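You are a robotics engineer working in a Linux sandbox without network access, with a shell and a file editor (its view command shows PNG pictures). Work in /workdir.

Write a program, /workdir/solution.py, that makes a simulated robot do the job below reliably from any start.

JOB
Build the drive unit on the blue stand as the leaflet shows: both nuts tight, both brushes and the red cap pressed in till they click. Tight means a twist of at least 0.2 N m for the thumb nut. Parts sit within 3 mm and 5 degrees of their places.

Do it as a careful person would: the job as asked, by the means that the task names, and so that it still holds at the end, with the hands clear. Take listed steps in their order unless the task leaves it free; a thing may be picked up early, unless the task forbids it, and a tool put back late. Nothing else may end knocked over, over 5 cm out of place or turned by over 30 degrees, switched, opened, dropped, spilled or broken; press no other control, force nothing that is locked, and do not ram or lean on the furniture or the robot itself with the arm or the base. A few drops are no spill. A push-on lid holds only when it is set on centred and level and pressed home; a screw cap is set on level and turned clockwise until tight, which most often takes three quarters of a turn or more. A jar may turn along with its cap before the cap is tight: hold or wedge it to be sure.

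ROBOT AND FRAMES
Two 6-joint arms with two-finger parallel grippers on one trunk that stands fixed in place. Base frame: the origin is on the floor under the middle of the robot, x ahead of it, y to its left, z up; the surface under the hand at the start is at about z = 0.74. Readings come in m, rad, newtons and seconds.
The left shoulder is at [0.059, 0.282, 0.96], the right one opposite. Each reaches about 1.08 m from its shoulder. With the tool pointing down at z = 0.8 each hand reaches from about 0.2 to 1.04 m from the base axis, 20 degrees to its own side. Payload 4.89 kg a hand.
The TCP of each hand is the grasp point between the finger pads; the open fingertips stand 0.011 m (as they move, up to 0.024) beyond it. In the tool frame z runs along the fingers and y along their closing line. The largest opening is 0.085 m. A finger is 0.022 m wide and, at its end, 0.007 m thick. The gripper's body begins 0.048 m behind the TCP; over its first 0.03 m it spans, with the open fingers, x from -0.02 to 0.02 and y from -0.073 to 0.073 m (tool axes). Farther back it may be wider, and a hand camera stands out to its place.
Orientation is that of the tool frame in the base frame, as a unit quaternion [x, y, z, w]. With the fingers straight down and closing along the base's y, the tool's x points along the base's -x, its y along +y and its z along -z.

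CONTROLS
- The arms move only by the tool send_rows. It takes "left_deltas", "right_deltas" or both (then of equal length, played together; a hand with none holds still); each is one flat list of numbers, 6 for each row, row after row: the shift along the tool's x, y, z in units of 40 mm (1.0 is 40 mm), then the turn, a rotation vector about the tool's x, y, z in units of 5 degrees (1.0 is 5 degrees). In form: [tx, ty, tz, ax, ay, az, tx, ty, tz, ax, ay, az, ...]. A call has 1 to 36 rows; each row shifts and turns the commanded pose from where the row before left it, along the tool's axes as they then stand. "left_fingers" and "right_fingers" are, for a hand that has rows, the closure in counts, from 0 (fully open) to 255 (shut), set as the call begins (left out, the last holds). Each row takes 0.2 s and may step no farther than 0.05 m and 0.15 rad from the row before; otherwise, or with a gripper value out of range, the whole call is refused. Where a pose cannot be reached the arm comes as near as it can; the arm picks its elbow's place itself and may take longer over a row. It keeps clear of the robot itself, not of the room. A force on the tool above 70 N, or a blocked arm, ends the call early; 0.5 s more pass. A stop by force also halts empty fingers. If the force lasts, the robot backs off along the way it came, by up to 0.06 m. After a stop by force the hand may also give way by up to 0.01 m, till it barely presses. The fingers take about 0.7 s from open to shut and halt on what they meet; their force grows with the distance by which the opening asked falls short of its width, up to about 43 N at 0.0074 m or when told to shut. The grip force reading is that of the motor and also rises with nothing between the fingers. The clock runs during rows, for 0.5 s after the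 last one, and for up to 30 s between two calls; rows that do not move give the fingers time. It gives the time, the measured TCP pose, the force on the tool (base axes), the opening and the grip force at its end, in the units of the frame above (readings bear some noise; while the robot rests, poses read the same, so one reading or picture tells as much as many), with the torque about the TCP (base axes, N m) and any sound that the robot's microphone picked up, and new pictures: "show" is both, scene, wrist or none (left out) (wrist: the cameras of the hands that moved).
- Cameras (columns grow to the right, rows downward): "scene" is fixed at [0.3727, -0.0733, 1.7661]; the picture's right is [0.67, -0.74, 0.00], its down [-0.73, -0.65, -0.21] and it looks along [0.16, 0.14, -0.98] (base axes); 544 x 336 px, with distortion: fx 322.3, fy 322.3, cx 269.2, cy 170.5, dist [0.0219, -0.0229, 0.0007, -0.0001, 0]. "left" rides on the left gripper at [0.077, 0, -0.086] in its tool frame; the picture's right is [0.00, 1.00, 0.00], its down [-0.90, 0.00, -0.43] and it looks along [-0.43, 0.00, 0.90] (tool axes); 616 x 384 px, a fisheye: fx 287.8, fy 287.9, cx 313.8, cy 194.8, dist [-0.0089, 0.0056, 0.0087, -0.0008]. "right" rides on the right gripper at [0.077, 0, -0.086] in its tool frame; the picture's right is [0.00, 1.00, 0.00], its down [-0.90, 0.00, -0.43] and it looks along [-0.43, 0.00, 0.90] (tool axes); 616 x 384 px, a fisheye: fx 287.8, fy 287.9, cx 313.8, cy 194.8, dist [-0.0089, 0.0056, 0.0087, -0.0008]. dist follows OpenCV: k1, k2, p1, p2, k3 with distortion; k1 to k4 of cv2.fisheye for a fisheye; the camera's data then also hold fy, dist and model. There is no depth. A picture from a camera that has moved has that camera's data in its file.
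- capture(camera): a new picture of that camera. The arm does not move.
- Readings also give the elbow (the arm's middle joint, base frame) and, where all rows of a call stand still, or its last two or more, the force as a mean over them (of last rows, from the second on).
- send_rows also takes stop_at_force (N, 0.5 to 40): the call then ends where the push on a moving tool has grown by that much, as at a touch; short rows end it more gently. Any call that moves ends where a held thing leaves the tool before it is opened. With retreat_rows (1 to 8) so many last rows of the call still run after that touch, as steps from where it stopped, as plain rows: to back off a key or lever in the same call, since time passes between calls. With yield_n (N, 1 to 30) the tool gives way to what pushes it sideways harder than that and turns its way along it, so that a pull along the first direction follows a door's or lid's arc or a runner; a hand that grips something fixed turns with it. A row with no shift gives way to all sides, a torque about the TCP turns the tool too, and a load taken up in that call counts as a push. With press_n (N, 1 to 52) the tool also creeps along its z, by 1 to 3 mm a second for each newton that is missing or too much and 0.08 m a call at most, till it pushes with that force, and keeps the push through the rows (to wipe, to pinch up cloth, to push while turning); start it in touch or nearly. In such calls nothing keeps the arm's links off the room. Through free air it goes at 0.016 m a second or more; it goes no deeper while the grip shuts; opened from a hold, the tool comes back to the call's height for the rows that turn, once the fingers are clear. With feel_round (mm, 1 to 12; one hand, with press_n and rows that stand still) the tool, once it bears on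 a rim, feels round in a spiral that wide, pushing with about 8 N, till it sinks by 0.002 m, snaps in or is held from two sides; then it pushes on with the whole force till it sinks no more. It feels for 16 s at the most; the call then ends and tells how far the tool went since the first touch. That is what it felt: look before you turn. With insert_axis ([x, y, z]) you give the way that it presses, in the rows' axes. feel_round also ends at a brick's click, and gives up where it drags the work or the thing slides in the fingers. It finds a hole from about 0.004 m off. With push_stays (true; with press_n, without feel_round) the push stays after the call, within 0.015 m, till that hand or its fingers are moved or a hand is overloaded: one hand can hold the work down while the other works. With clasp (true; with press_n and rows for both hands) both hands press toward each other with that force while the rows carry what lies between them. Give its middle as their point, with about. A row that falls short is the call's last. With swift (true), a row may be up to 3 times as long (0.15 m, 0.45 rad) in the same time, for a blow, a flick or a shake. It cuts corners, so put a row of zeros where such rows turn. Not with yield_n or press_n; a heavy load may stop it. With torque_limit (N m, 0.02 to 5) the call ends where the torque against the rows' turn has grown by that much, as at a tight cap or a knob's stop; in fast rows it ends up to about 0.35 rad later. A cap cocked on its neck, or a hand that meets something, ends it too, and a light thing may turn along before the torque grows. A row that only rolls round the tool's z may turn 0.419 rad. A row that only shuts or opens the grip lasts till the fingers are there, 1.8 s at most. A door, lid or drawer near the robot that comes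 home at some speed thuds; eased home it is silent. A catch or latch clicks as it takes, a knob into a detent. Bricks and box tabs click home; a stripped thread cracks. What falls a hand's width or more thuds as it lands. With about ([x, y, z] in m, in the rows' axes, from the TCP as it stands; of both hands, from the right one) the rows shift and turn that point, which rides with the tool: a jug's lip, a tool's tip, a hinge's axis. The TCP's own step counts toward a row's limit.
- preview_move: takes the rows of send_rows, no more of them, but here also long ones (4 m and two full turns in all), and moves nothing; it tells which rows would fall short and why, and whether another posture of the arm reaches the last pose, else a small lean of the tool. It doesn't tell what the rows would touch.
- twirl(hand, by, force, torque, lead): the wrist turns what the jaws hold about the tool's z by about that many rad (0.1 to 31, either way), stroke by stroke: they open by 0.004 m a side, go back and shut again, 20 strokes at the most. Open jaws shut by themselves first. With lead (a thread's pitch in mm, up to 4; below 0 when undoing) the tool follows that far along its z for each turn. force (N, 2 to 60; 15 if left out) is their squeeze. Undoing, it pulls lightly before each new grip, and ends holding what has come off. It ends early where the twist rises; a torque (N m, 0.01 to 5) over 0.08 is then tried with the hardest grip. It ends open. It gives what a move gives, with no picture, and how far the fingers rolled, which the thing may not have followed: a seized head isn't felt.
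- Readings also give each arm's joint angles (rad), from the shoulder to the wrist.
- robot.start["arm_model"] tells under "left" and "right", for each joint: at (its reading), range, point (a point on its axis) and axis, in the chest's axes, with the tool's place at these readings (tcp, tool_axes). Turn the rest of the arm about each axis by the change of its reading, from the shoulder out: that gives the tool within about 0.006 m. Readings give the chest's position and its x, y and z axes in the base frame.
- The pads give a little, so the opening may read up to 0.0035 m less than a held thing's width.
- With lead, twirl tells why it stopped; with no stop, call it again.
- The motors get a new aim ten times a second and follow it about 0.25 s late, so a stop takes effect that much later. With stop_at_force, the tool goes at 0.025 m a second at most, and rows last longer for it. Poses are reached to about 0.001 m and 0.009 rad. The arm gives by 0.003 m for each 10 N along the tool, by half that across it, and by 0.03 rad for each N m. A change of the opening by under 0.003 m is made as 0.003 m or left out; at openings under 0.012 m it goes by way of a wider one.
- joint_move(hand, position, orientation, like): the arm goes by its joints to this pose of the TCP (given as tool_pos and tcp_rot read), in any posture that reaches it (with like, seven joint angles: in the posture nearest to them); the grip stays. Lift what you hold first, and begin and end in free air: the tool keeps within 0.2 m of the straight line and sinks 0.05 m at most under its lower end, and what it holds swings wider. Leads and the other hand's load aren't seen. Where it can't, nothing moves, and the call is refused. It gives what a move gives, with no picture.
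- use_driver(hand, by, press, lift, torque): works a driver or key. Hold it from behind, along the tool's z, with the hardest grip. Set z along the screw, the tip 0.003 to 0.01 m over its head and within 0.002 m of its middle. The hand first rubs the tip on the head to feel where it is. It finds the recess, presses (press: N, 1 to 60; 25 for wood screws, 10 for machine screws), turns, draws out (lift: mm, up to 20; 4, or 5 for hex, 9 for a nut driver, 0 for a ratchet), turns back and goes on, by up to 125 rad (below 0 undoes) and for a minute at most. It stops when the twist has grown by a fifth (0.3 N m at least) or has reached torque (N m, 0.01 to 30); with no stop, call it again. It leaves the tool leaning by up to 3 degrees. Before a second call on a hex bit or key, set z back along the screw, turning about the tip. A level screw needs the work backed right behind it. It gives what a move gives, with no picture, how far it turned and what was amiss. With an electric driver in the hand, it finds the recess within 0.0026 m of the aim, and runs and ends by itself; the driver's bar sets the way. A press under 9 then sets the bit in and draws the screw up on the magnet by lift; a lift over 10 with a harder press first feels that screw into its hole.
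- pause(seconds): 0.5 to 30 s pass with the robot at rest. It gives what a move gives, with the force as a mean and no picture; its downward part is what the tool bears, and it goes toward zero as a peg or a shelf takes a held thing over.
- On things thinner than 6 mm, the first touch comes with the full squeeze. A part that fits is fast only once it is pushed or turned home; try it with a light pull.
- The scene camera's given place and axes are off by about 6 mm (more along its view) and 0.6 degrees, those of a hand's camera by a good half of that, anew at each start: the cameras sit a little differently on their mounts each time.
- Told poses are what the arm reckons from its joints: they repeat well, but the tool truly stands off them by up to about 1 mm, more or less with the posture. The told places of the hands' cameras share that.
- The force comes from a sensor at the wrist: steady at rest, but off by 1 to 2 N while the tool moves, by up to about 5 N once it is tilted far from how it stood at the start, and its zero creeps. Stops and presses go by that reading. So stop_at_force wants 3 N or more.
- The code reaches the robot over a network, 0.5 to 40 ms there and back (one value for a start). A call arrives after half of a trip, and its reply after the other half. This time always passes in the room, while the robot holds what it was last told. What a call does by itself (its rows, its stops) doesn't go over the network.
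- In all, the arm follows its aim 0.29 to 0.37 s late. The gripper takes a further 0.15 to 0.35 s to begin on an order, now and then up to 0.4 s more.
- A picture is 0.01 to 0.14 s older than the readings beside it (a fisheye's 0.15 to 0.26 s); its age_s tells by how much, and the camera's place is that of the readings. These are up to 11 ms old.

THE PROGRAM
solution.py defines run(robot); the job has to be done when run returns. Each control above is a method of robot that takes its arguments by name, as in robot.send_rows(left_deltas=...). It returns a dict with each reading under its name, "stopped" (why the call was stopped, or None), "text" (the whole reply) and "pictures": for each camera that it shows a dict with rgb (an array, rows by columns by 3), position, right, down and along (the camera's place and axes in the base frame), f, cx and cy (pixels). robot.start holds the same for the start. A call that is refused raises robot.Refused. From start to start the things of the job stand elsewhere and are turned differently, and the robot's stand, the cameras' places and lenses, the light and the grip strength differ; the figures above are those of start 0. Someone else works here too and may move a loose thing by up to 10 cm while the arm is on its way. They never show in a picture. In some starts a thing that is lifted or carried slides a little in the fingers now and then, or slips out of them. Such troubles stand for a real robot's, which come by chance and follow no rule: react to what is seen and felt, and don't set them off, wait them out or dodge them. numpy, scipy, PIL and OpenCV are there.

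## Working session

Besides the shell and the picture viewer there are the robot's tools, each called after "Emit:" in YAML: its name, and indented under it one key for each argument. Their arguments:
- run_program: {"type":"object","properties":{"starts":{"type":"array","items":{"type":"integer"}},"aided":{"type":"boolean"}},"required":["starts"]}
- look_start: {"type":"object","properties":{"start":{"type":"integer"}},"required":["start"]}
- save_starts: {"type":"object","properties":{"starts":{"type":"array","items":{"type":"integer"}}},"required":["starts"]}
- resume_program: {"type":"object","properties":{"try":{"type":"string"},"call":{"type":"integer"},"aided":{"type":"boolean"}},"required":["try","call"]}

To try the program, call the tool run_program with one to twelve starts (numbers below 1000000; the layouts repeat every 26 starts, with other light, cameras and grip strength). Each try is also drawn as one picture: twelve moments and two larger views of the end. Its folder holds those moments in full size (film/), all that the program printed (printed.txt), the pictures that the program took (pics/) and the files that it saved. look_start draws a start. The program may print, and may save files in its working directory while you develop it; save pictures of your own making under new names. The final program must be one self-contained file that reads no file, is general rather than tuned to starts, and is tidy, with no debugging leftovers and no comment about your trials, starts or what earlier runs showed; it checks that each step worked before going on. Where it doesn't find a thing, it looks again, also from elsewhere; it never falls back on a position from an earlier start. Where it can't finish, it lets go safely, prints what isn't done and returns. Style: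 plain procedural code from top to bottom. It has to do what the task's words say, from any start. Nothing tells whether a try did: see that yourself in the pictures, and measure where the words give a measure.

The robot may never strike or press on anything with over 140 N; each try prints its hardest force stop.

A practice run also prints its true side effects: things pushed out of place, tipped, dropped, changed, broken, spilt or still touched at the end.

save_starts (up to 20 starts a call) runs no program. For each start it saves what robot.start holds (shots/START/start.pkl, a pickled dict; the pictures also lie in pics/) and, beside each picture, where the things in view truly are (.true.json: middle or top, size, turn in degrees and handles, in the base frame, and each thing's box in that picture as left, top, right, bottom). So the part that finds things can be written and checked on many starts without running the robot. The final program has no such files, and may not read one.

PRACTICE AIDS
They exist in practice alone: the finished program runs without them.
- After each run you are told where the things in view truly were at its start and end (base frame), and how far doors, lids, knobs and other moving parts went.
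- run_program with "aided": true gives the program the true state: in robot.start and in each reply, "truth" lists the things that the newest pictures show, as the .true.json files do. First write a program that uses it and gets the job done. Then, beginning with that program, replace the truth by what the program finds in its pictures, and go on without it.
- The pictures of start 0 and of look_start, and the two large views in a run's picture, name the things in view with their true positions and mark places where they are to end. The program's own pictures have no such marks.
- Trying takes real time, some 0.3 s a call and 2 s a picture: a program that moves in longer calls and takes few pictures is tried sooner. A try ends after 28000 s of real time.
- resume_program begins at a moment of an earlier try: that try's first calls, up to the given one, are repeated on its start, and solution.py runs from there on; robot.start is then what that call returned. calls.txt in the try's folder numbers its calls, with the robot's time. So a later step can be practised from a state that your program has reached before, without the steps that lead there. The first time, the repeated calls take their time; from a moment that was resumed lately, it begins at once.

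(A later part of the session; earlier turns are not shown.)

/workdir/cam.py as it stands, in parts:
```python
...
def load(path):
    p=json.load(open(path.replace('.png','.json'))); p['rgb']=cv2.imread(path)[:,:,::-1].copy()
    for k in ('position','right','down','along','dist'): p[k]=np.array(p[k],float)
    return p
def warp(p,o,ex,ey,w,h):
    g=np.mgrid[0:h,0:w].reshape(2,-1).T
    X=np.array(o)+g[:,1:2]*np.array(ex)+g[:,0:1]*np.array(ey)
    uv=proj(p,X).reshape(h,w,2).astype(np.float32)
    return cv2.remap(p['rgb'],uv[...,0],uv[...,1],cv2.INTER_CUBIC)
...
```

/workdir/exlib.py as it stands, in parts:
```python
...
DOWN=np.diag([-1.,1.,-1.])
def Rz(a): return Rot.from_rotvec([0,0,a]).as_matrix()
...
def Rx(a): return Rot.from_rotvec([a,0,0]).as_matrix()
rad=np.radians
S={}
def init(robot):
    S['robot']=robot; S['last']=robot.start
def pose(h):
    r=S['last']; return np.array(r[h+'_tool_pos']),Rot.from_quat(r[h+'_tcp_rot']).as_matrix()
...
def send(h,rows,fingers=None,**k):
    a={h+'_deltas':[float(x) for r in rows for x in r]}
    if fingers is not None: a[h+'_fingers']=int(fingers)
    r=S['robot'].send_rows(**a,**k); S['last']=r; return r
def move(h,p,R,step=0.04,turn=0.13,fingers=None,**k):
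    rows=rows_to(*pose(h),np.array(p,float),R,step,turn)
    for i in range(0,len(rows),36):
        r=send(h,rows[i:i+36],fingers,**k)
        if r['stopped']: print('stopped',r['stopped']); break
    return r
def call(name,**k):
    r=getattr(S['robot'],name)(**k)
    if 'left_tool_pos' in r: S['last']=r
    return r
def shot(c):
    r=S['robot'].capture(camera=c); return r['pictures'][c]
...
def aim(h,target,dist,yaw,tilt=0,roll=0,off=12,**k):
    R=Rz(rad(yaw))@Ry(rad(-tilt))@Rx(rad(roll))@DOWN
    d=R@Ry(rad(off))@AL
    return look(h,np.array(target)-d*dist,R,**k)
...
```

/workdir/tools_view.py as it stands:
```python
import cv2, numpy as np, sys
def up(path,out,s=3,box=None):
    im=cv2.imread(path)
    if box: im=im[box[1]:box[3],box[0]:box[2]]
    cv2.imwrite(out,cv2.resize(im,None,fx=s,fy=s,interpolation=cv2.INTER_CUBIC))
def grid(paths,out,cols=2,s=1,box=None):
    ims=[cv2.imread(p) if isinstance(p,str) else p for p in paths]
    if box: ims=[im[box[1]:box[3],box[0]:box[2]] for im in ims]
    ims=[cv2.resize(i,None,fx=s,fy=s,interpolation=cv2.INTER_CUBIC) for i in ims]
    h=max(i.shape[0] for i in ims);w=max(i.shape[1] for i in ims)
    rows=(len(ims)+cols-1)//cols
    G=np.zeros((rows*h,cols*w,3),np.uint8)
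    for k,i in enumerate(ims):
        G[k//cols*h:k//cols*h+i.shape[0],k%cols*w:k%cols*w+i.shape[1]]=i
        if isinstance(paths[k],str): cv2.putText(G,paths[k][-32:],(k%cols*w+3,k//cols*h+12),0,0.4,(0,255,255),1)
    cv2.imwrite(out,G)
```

View /workdir/view/d.png

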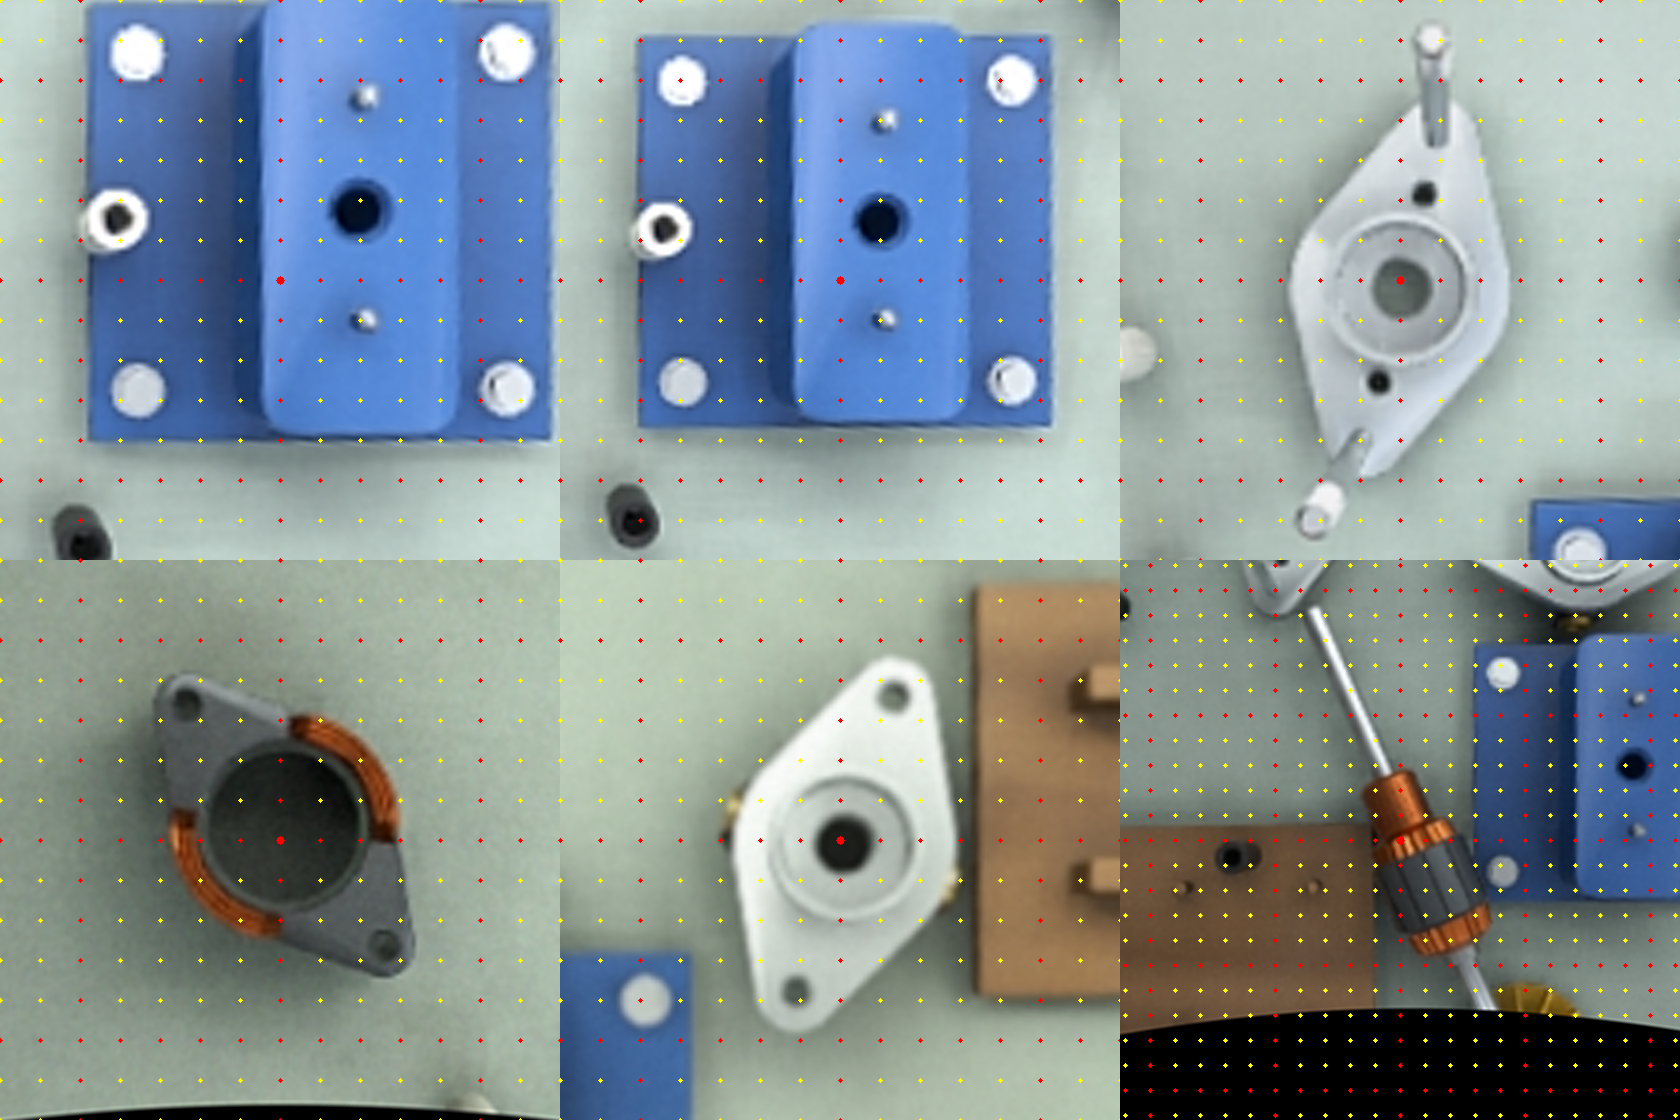

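```bash
cd /workdir && cat >> exlib.py <<'E'
def ext(w): return (np.sqrt(57.15**2-(w/2-6)**2)-33)
def cnt(w): return int(np.clip(round((85.2-w)/0.335),0,255))
def fing(h,c): return send(h,[np.zeros(6)],c)
def mm(*a): return np.array(a,float)/1000
E
cat > body.py <<'E'
def run(robot):
    init(robot)
    h='right';H=mm(520,-20,1010);N=[]
    def view(tag,dz=0,d=0.125):
        p=aim('left',H+[0,0,dz],d,90,-90,0,off=20);keep(tag,p)
    def keep(tag,p):
        R=S['last'];N.append((tag,p,{k:v for k,v in R.items() if k.startswith(('left','right'))}))
    move('right',H,DOWN)
    move('left',mm(520,350,1000),Rz(rad(90))@DOWN)
    view('grip far',0.08,0.3)
    move(h,H,Rz(rad(90))@DOWN);keep('grip far90',shot('left'))
    view('grip',0.02,0.18)
    for w in (56,30,13,0):
        fing(h,cnt(w));keep('grip%d'%w,shot('left'));keep('own%d'%w,shot('right'))
    move(h,H,DOWN);keep('grip0side',shot('left'))
    view('none',-0.025)
    for name,c,yaw,w,tip in (('bracket',(747,-47),72,56,762),('fan',(572,3),0,56,743),('pulley',(579,75),90,40,753),('nut',(582,138),0,25,749),('bearing',(613,-78),0,30,758),('short',(738,37),90,13,758)):
        R=Rz(rad((yaw)%180-90))@DOWN
        move(h,mm(*c,900),R,fingers=cnt(w+14))
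        move(h,mm(*c,tip+ext(w)),R,step=0.02)
        r=fing(h,255);print(name,r['right_opening'],r['right_grasp_force'],r['right_ft_force'])
        move(h,mm(*c,1010),R)
        move(h,H,Rz(rad(-90))@DOWN);print(call('pause',seconds=1)['right_ft_force'])
        keep(name+' a',shot('left'));keep(name+' own',shot('right'))
        if name=='bracket':
            move(h,H,Rz(rad(-45))@DOWN);keep(name+' b',shot('left'))
            move(h,H,DOWN);keep(name+' c',shot('left'))
        move(h,H,Rx(rad(50))@Rz(rad(-90))@DOWN);keep(name+' d',shot('left'))
        move(h,mm(*c,1010),R)
        move(h,mm(*c,tip+ext(w)+1),R,step=0.02);fing(h,cnt(w+14));move(h,mm(*c,900),R)
    pickle.dump(N,open('N.pkl','wb'))
E
cat exlib.py body.py > solution.py
```

```text
(no output)
```

Emit:
run_program:
  starts: [13]
  aided: true

```text
start 13: the program ran to its end; ended at 155 s after 112 calls; force stops 11, the hardest at 107 N; side effects: none; picture: runs/008_start13/film.png
truly, at the start (base frame, m): end shield middle [0.82, 0.127, 0.803], turned -16.0 degrees; field stack middle [0.716, 0.303, 0.763], turned -8.0 degrees; motor armature middle [0.669, 0.101, 0.764], turned -97.0 degrees; brush bracket middle [0.747, -0.047, 0.756], turned 72.0 degrees; ball bearing middle [0.613, -0.078, 0.759], turned -91.0 degrees; short sleeve middle [0.628, 0.414, 0.753], turned 79.0 degrees; long sleeve middle [0.81, 0.253, 0.757], turned -96.0 degrees; thick washer middle [0.553, 0.344, 0.758], turned -100.0 degrees; ball bearing middle [0.611, -0.132, 0.759], turned -91.0 degrees; short sleeve middle [0.738, 0.037, 0.753], turned -2.0 degrees; long sleeve middle [0.583, 0.32, 0.766], turned -110.0 degrees; thick washer middle [0.544, 0.291, 0.758], turned -100.0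 degrees; shaft collar middle [0.845, -0.076, 0.747], turned 158.0 degrees; cooling fan middle [0.572, 0.003, 0.746], turned -73.0 degrees; belt pulley middle [0.579, 0.075, 0.749], turned 72.0 degrees; thumb nut middle [0.582, 0.138, 0.747], turned -157.0 degrees
truly, at the end (base frame, m): end shield middle [0.82, 0.127, 0.803], turned -16.0 degrees; field stack middle [0.716, 0.303, 0.763], turned -8.0 degrees; motor armature middle [0.669, 0.101, 0.764], turned -97.0 degrees; brush bracket middle [0.807, -0.044, 0.756], turned 95.0 degrees; ball bearing middle [0.612, -0.078, 0.759], turned -92.0 degrees; short sleeve middle [0.628, 0.414, 0.753], turned 79.0 degrees; long sleeve middle [0.81, 0.253, 0.757], turned -96.0 degrees; thick washer middle [0.553, 0.344, 0.758], turned -100.0 degrees; ball bearing middle [0.611, -0.132, 0.759], turned -91.0 degrees; short sleeve middle [0.739, 0.038, 0.753], turned -2.0 degrees; long sleeve middle [0.583, 0.32, 0.766], turned -110.0 degrees; thick washer middle [0.544, 0.291, 0.758], turned -99.0 degrees; shaft collar middle [0.845, -0.076, 0.747], turned 158.0 degrees; cooling fan middle [0.572, 0.003, 0.746], turned -73.0 degrees; belt pulley middle [0.579, 0.075, 0.749], turned 72.0 degrees; thumb nut middle [0.579, 0.138, 0.747], turned -165.0 degrees
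bracket 0.0 34.0 [-0.2, 0.7, 0.7]
[0.5, 0.6, -0.4]
stopped stopped in row 5 (right hand): the force on the tool passed its limit at 93 N (the readings are from after the stop) (hand on the other arm); the commanded pose is now the measured one
fan 0.0101 37.1 [-4.7, 0.7, 1.8]
stopped stopped in row 3 (left hand): the force on the tool passed its limit at 70 N (the readings are from after the stop) (hand on the other arm); the commanded pose is now the measured one
[0.3, 1.1, -0.4]
stopped stopped in row 8 (left hand): the force on the tool passed its limit at 89 N (the readings are from after the stop) (hand on the other arm); the commanded pose is now the measured one
stopped stopped in row 6 (left hand): the force on the tool passed its limit at 70 N (the readings are from after the stop) (hand on the other arm); the commanded pose is now the measured one
pulley 0.0 23.2 [8.8, 2.9, 2.7]
[0.7, 1.3, -0.1]
stopped stopped in row 12 (right hand): the force on the tool passed its limit at 71 N (the readings are from after the stop); the commanded pose is now the measured one
nut 0.0 31.4 [7.6, -1.0, 12.7]
stopped stopped in row 3 (left hand): the force on the tool passed its limit at 107 N (the readings are from after the stop) (hand on the other arm); the commanded pose is now the measured one
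stopped stopped in row 3 (left hand): the force on the tool passed its limit at 87 N (the readings are from after the stop) (hand on the other arm); the commanded pose is now the measured one
[0.5, 0.9, -1.0]
stopped stopped in row 3 (left hand): the force on the tool passed its limit at 78 N (the readings are from after the stop) (hand on the other arm); the commanded pose is now the measured one
stopped stopped in row 3 (left hand): the force on the tool passed its limit at 104 N (the readings are from after the stop) (hand on the other arm); the commanded pose is now the measured one
stopped stopped in row 4 (left hand): the force on the tool passed its limit at 97 N (the readings are from after the stop) (hand on the other arm); the commanded pose is now the measured one
stopped stopped in row 5 (left hand): the force on the tool passed its limit at 70 N (the readings are from after the stop); the commanded pose is now the measured one
bearing 0.0 34.0 [0.3, 1.2, -0.2]
[0.1, 1.0, 0.1]
short 0.0128 42.1 [0.1, 0.9, -0.2]
[-0.5, 0.2, 0.0]
```

```bash
cd /workdir && python3 -c "
import pickle
from tools_view import *
N=pickle.load(open('runs/008_start13/N.pkl','rb'))
def im(n,box=None,s=1):
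    i=n[1]['rgb'][:,:,::-1].copy()
    if box: i=cv2.resize(i[box[1]:box[3],box[0]:box[2]],None,fx=s,fy=s,interpolation=cv2.INTER_CUBIC)
    cv2.putText(i,n[0],(5,15),0,0.5,(0,0,255),1);return i
grid([im(n) for n in N if n[0] in ('grip far','grip far90','grip','grip30','own30','grip0','own0','grip0side','bracket own')],'view/d.png',3)
grid([im(n,(180,0,450,170),1.7) for n in N[13:] if 'own' not in n[0]],'view/e.png',4)
"
```

```text
(no output)
```

View /workdir/view/d.png

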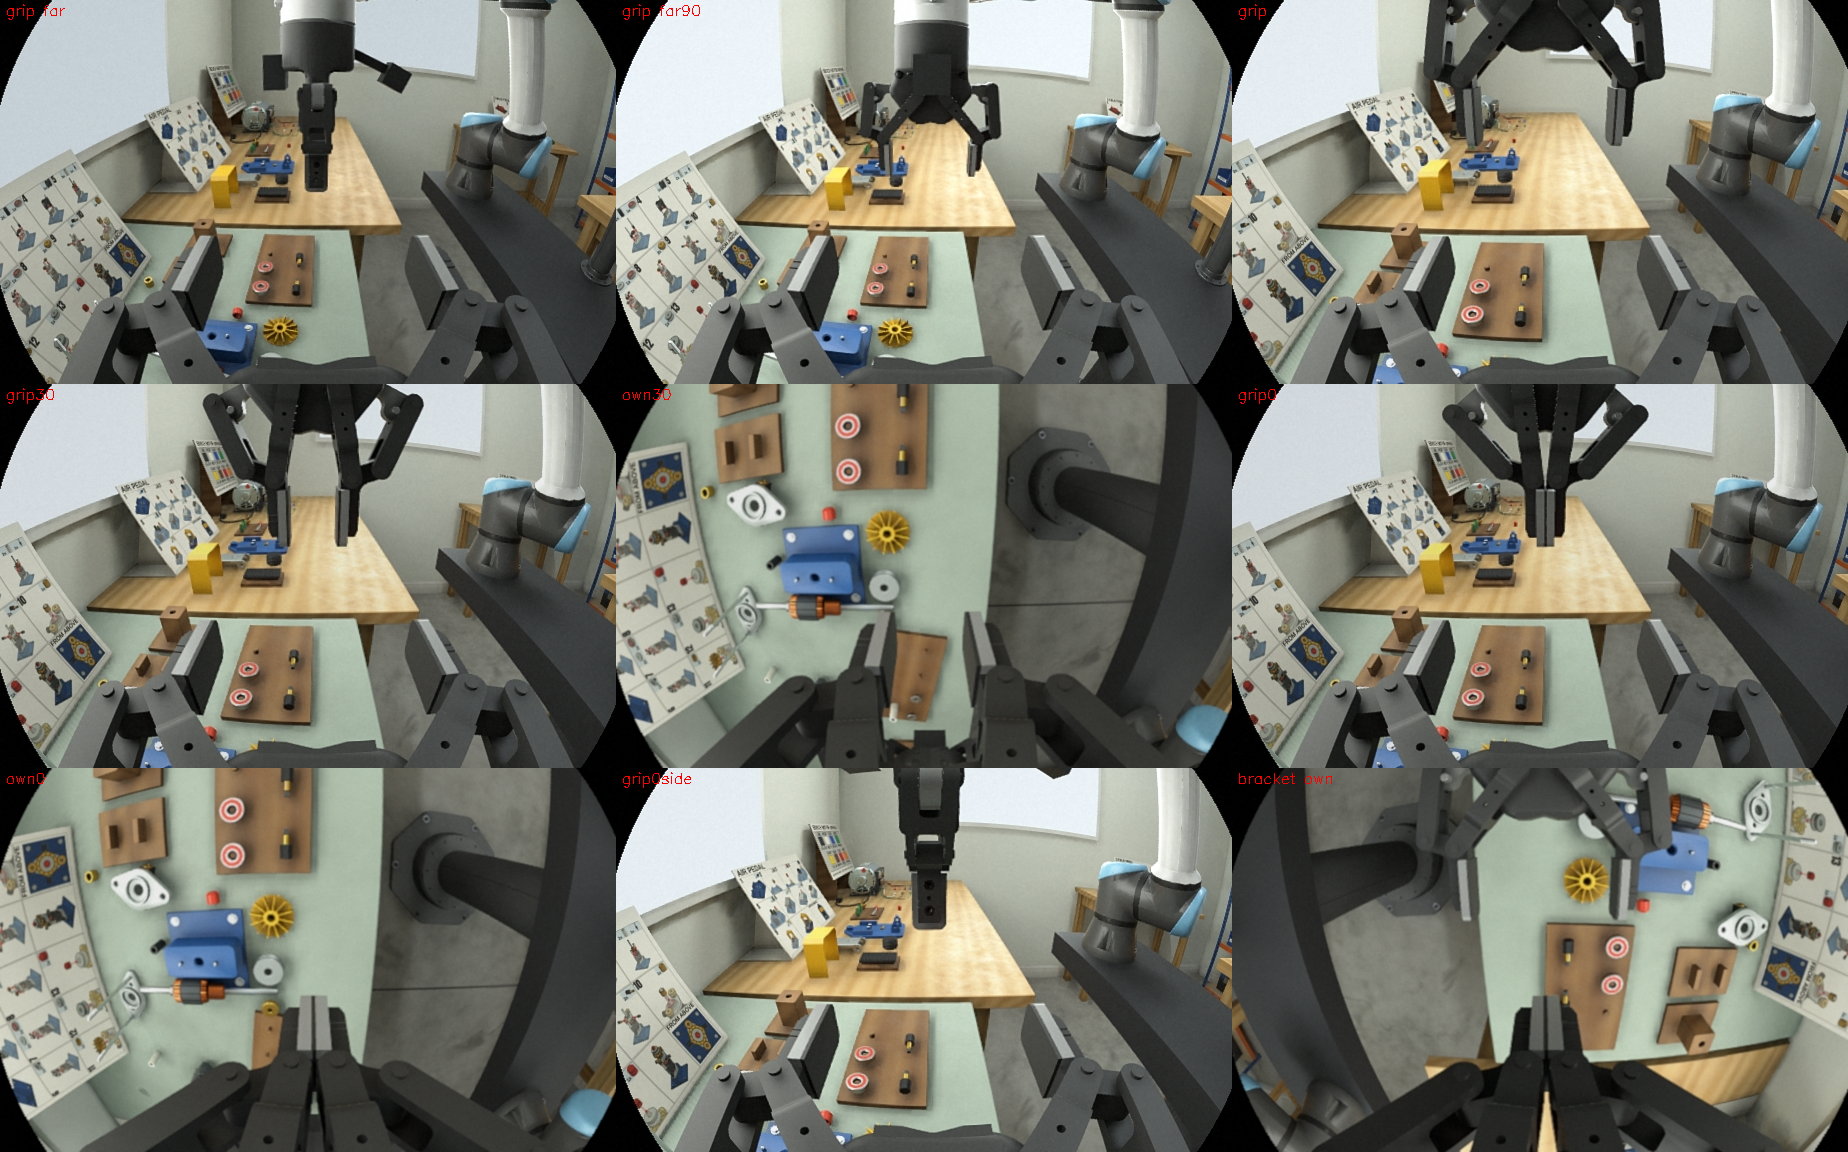

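View /workdir/view/e.png

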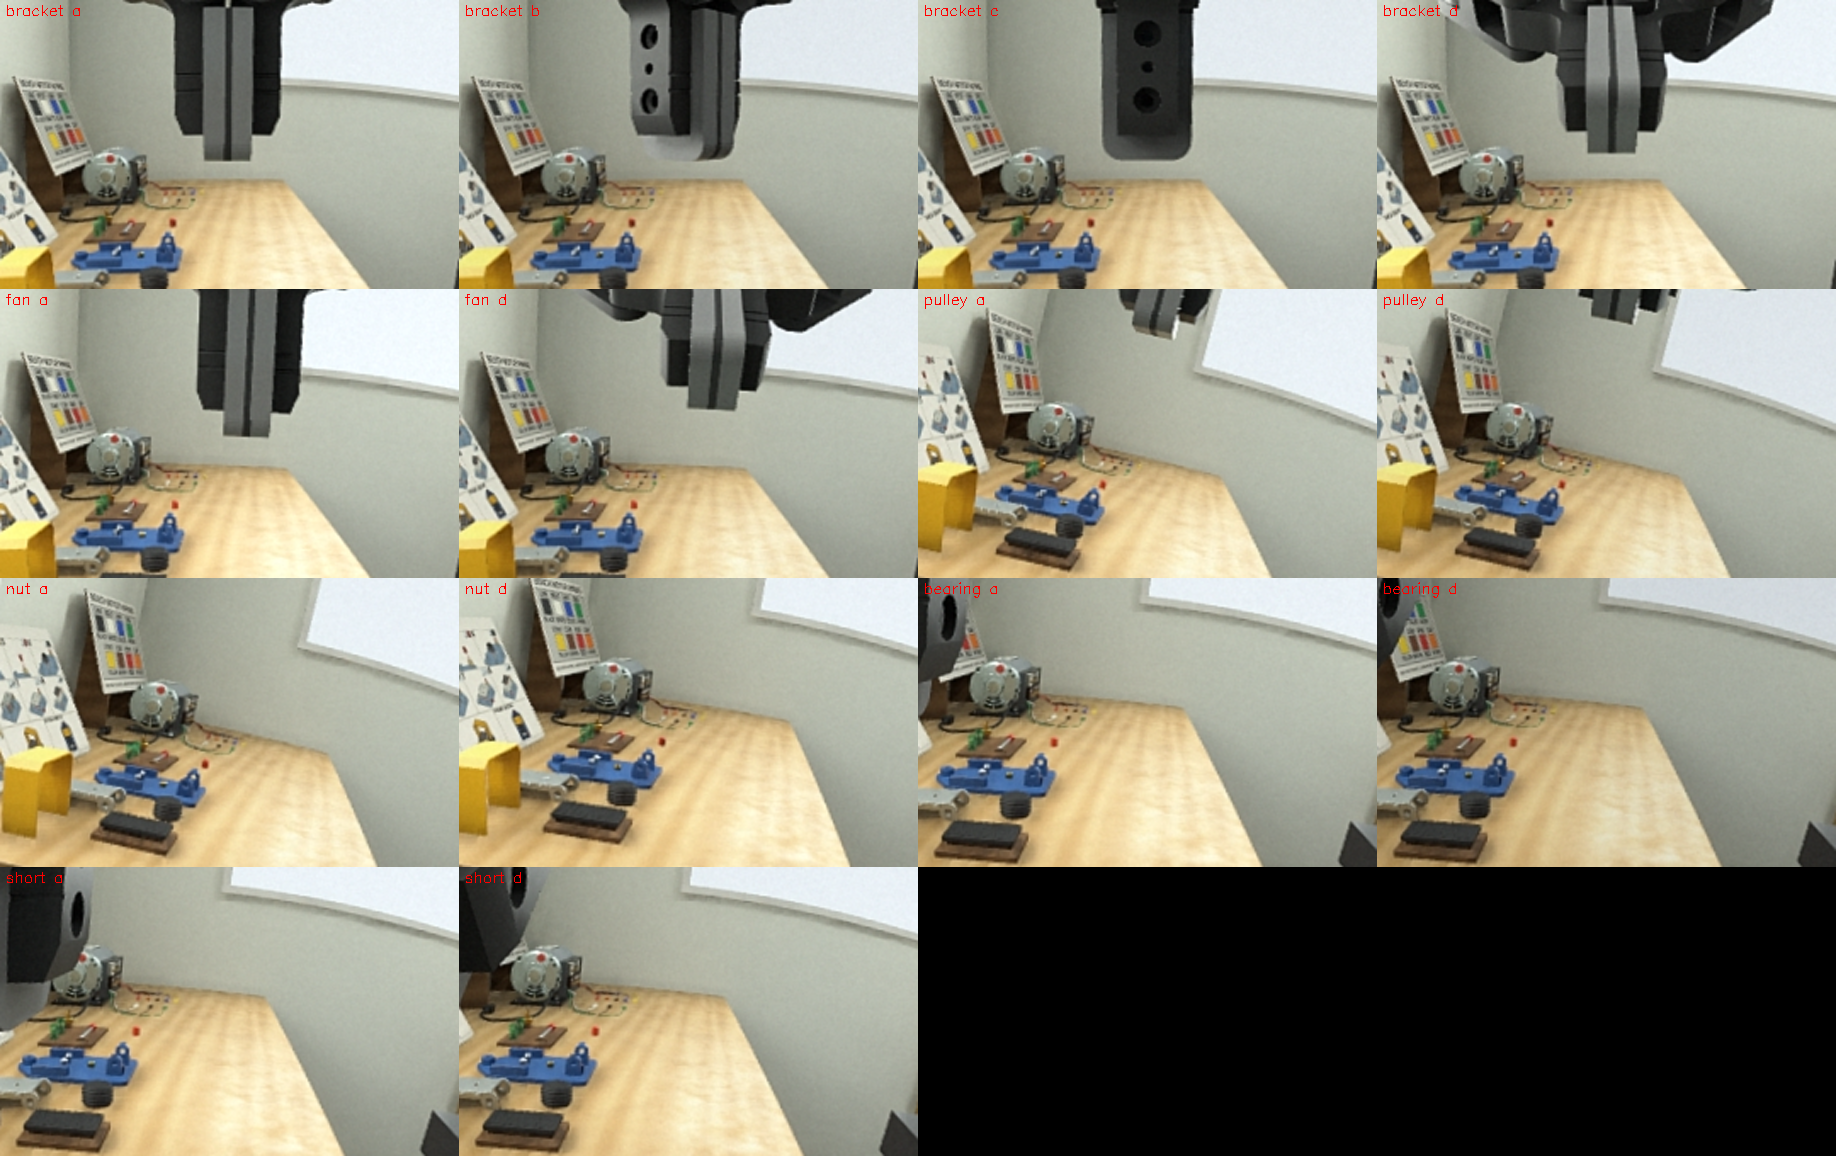

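```bash
cd /workdir
cat > body.py <<'E'
def run(robot):
    init(robot)
    h='right';H=mm(520,-20,1010);N=[]
    def view(tag,dz=0,d=0.125):
        p=aim('left',H+[0,0,dz],d,90,-90,0,off=20);keep(tag,p)
    def back():
        move('left',mm(520,220,990),pose('left')[1])
    def keep(tag,p):
        R=S['last'];N.append((tag,p,{k:v for k,v in R.items() if k.startswith(('left','right'))}))
    move('right',H,DOWN)
    move('left',mm(520,350,1000),Rz(rad(90))@DOWN)
    for name,c,yaw,w,tip in (('bracket',(747,-47),72,56,762),('fan',(572,3),0,56,743),('pulley',(579,75),0,40,753),('nut',(582,138),0,25,749),('bearing',(613,-78),0,30,758),('brush',(553,-90),0,13,751),('armature',(669,101),83,24,757)):
        R=Rz(rad((yaw)%180-90))@DOWN
        move(h,mm(*c,900),R,fingers=cnt(w+14))
        move(h,mm(*c,815),R)
        for t in robot.capture(camera=h)['truth']:
            if name in t['name'][-8:] and np.linalg.norm(np.array(t['centre'][:2])*1000-c)<(100 if name=='bracket' else 30):
                c=np.array(t['centre'][:2])*1000;print(t)
                if name=='bracket': R=Rz(rad(t['yaw']%180-90))@DOWN
        move(h,mm(*c,815),R)
        move(h,mm(*c,tip+ext(w)),R,step=0.02)
        r=fing(h,255);print(name,r['right_opening'],r['right_grasp_force'],r['right_ft_force'])
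        move(h,mm(*c,1010),R)
        move(h,H,Rz(rad(-90 if name not in ('brush','armature') else 0))@DOWN);print(call('pause',seconds=1)['right_ft_force'])
        view(name+' a',-0.025);keep(name+' own',shot('right'))
        if name=='bracket':
            move(h,H,Rz(rad(-45))@DOWN);keep(name+' b',shot('left'))
            move(h,H,DOWN);keep(name+' c',shot('left'))
        if name not in ('brush','armature'):
            move(h,H,Rx(rad(50))@Rz(rad(-90))@DOWN);keep(name+' d',shot('left'))
        if name=='armature': break
        back()
        move(h,mm(*c,1010),R)
        move(h,mm(*c,tip+ext(w)+1),R,step=0.02);fing(h,cnt(w+14));move(h,mm(*c,900),R)
    pickle.dump(N,open('N.pkl','wb'))
E
cat exlib.py body.py > solution.py
cat >> cam.py <<'E'
from scipy.spatial.transform import Rotation as Rot
def plane(p,o,ex,ey,box,s=4):
    "picture on the plane through o (m) spanned by ex (right), ey (down); box in mm (x0,x1,y0,y1); dots each 10mm"
    x0,x1,y0,y1=box;ex=np.array(ex);ey=np.array(ey)
    im=warp(p,np.array(o)+(x0*ex+y0*ey)/1000,ex/s/1000,ey/s/1000,int((x1-x0)*s),int((y1-y0)*s))[:,:,::-1].copy()
    for x in range(-(-x0//10)*10,x1,10):
        for y in range(-(-y0//10)*10,y1,10):
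            cv2.circle(im,(int((x-x0)*s),int((y-y0)*s)),4 if x==y==0 else 1+(s>3),(0,0,255) if x%50==0 or y%50==0 else (0,255,255),-1)
    return im
E
python3 -c "
import pickle
from cam import *
from tools_view import *
N={n[0]:n for n in pickle.load(open('runs/008_start13/N.pkl','rb'))}
def f(k,box,s): n=N[k];return plane(n[1],n[2]['right_tool_pos'],[-1,0,0],[0,0,-1],box,s)
grid([f('grip far',(-70,110,-170,30),2.6),f('grip far90',(-90,90,-170,30),2.6)]+[f(k,(-80,80,-70,30),3) for k in ('grip','grip56','grip30','grip13','grip0','grip0side')],'view/d.png',4)
im=cv2.imread('view/d.png');cv2.imwrite('view/d.png',im[:830])
"
```

```text
(no output)
```

Emit:
run_program:
  starts: [13]
  aided: true

```text
start 13: the program ran to its end; ended at 165 s after 130 calls; force stops 16, the hardest at 110 N; side effects: none; picture: runs/009_start13/film.png
truly, at the start (base frame, m): end shield middle [0.82, 0.127, 0.803], turned -16.0 degrees; field stack middle [0.716, 0.303, 0.763], turned -8.0 degrees; motor armature middle [0.669, 0.101, 0.764], turned -97.0 degrees; brush bracket middle [0.747, -0.047, 0.756], turned 72.0 degrees; ball bearing middle [0.613, -0.078, 0.759], turned -91.0 degrees; short sleeve middle [0.628, 0.414, 0.753], turned 79.0 degrees; long sleeve middle [0.81, 0.253, 0.757], turned -96.0 degrees; thick washer middle [0.553, 0.344, 0.758], turned -100.0 degrees; ball bearing middle [0.611, -0.132, 0.759], turned -91.0 degrees; short sleeve middle [0.738, 0.037, 0.753], turned -2.0 degrees; long sleeve middle [0.583, 0.32, 0.766], turned -110.0 degrees; thick washer middle [0.544, 0.291, 0.758], turned -100.0 degrees; shaft collar middle [0.845, -0.076, 0.747], turned 158.0 degrees; cooling fan middle [0.572, 0.003, 0.746],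 turned -73.0 degrees; belt pulley middle [0.579, 0.075, 0.749], turned 72.0 degrees; thumb nut middle [0.582, 0.138, 0.747], turned -157.0 degrees
truly, at the end (base frame, m): end shield middle [0.82, 0.127, 0.803], turned -16.0 degrees; field stack middle [0.716, 0.303, 0.763], turned -8.0 degrees; motor armature middle [0.67, 0.096, 0.765], turned -98.0 degrees; brush bracket middle [0.748, -0.048, 0.756], turned 72.0 degrees; ball bearing middle [0.613, -0.078, 0.759], turned -91.0 degrees; short sleeve middle [0.628, 0.414, 0.753], turned 79.0 degrees; long sleeve middle [0.81, 0.253, 0.757], turned -96.0 degrees; ball bearing middle [0.611, -0.132, 0.759], turned -91.0 degrees; short sleeve middle [0.738, 0.037, 0.753], turned -2.0 degrees; shaft collar middle [0.845, -0.076, 0.747], turned 158.0 degrees; cooling fan middle [0.572, 0.003, 0.746], turned -73.0 degrees; belt pulley middle [0.579, 0.075, 0.749], turned 72.0 degrees; thumb nut middle [0.438, 0.14, 0.747], turned -26.0 degrees; thumb nut middle [0.673, 0.434, 0.747], turned 58.0 degrees; carbon brush middle [0.552, -0.088, 0.756], turned -86.0 degrees; carbon brush middle [0.549, -0.162, 0.756], turned -95.0 degrees
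48 42.0 [5.2, 0.9, 5.3]
stopped stopped in row 6 (left hand): the force on the tool passed its limit at 98 N (the readings are from after the stop) (hand on the other arm); the commanded pose is now the measured one
stopped stopped in row 3 (left hand): the force on the tool passed its limit at 105 N (the readings are from after the stop) (hand on the other arm); the commanded pose is now the measured one
[3.1, 4.6, -1.1]
stopped stopped in row 3 (left hand): the force on the tool passed its limit at 110 N (the readings are from after the stop) (hand on the other arm); the commanded pose is now the measured one
stopped stopped in row 2 (left hand): the force on the tool passed its limit at 82 N (the readings are from after the stop) (hand on the other arm); the commanded pose is now the measured one
stopped stopped in row 2 (left hand): the force on the tool passed its limit at 81 N (the readings are from after the stop) (hand on the other arm); the commanded pose is now the measured one
stopped stopped in row 6 (right hand): the force on the tool passed its limit at 70 N (the readings are from after the stop) (hand on the other arm); the commanded pose is now the measured one
stopped stopped in row 3 (left hand): the force on the tool passed its limit at 101 N (the readings are from after the stop) (hand on the other arm); the commanded pose is now the measured one
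stopped stopped in row 3 (left hand): the force on the tool passed its limit at 84 N (the readings are from after the stop) (hand on the other arm); the commanded pose is now the measured one
{'name': 'ball bearing', 'centre': [0.613, -0.078, 0.759], 'size': [0.03, 0.03, 0.009], 'yaw': -91.0, 'tilt': 0, 'foot_top_z': [0.755, 0.764]}
stopped stopped in row 3 (left hand): the force on the tool passed its limit at 75 N (the readings are from after the stop); the commanded pose is now the measured one
stopped stopped in row 5 (left hand): the force on the tool passed its limit at 70 N (the readings are from after the stop) (hand on the other arm); the commanded pose is now the measured one
bearing 0.0 31.7 [0.2, 0.6, -0.5]
[0.5, 0.5, 0.5]
brush 0.014 41.3 [-0.1, 0.6, 0.1]
[0.6, 0.3, -0.3]
{'name': 'motor armature', 'centre': [0.669, 0.101, 0.764], 'size': [0.04, 0.04, 0.204], 'yaw': -97.0, 'tilt': 99, 'foot_top_z': [0.725, 0.804]}
armature 0.0347 42.5 [-8.1, -6.3, 31.2]
stopped stopped in row 3 (right hand): the held thing left the tool; the commanded pose is now the measured one
[-0.6, 0.4, -0.5]
```

View /workdir/view/d.png

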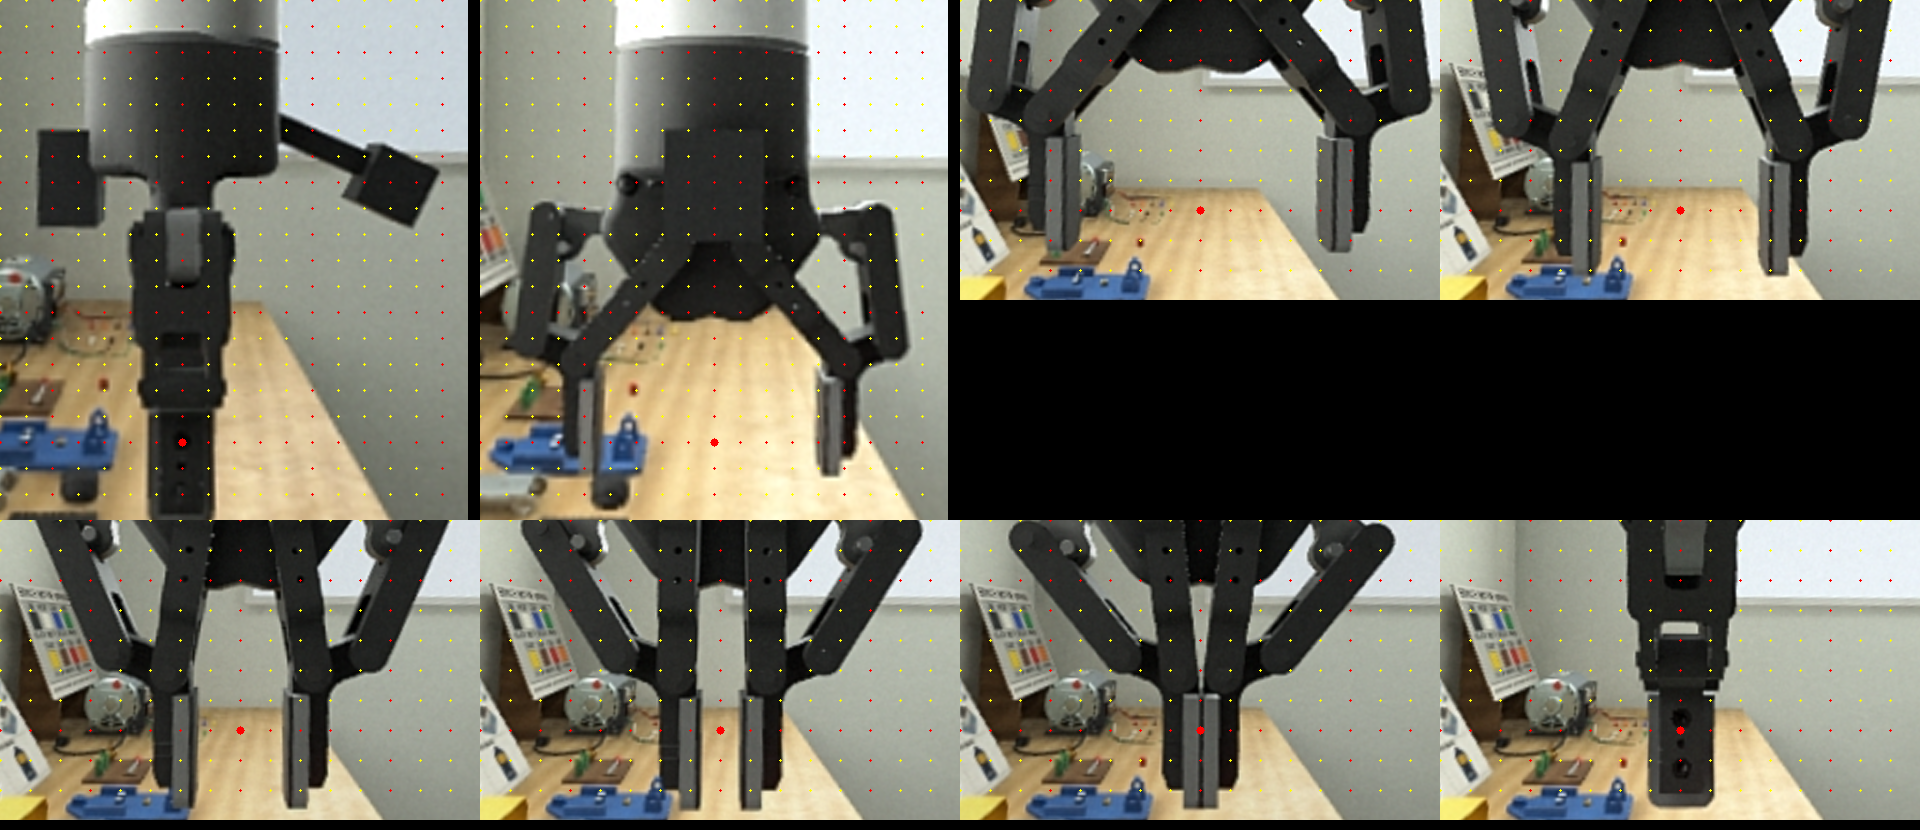

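```bash
cd /workdir
head -12 runs/009_start13/printed.txt | cut -c1-200; python3 -c "
import pickle
from cam import *
from tools_view import *
N={n[0]:n for n in pickle.load(open('runs/009_start13/N.pkl','rb'))}
def f(k,box,s): n=N[k];return plane(n[1],n[2]['right_tool_pos'],[-1,0,0],[0,0,-1],box,s)
grid([f(k,(-60,60,-20,60),5) for k in ('bracket a','bracket b','bracket c','bracket d','fan a','fan d','pulley a')]+[N[k][1]['rgb'][:,8:608,::-1] for k in ('bracket own','fan own')],'view/d.png',3)
"
```

```text
{'name': 'brush bracket', 'centre': [0.747, -0.047, 0.756], 'size': [0.058, 0.098, 0.032], 'yaw': 72.0, 'tilt': 0, 'foot_top_z': [0.74, 0.772]}
bracket 0.056 41.3 [-0.2, 0.8, 0.2]
[0.8, 0.8, -1.5]
{'name': 'cooling fan', 'centre': [0.572, 0.003, 0.746], 'size': [0.056, 0.056, 0.012], 'yaw': -73.0, 'tilt': 0, 'foot_top_z': [0.74, 0.752]}
stopped stopped in row 2 (left hand): the force on the tool passed its limit at 81 N (the readings are from after the stop) (hand on the other arm); the commanded pose is now the measured one
fan 0.0 25.6 [0.0, -2.7, 7.3]
[-0.5, 1.1, -0.4]
stopped stopped in row 3 (left hand): the force on the tool passed its limit at 75 N (the readings are from after the stop) (hand on the other arm); the commanded pose is now the measured one
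{'name': 'belt pulley', 'centre': [0.579, 0.075, 0.749], 'size': [0.04, 0.04, 0.018], 'yaw': 72.0, 'tilt': 0, 'foot_top_z': [0.74, 0.758]}
stopped stopped in row 3 (right hand): the force on the tool passed its limit at 84 N (the readings are from after the stop) (hand on the other arm); the commanded pose is now the measured one
pulley 0.0 33.5 [0.5, -6.8, 2.7]
[-0.3, 0.8, -0.2]
```

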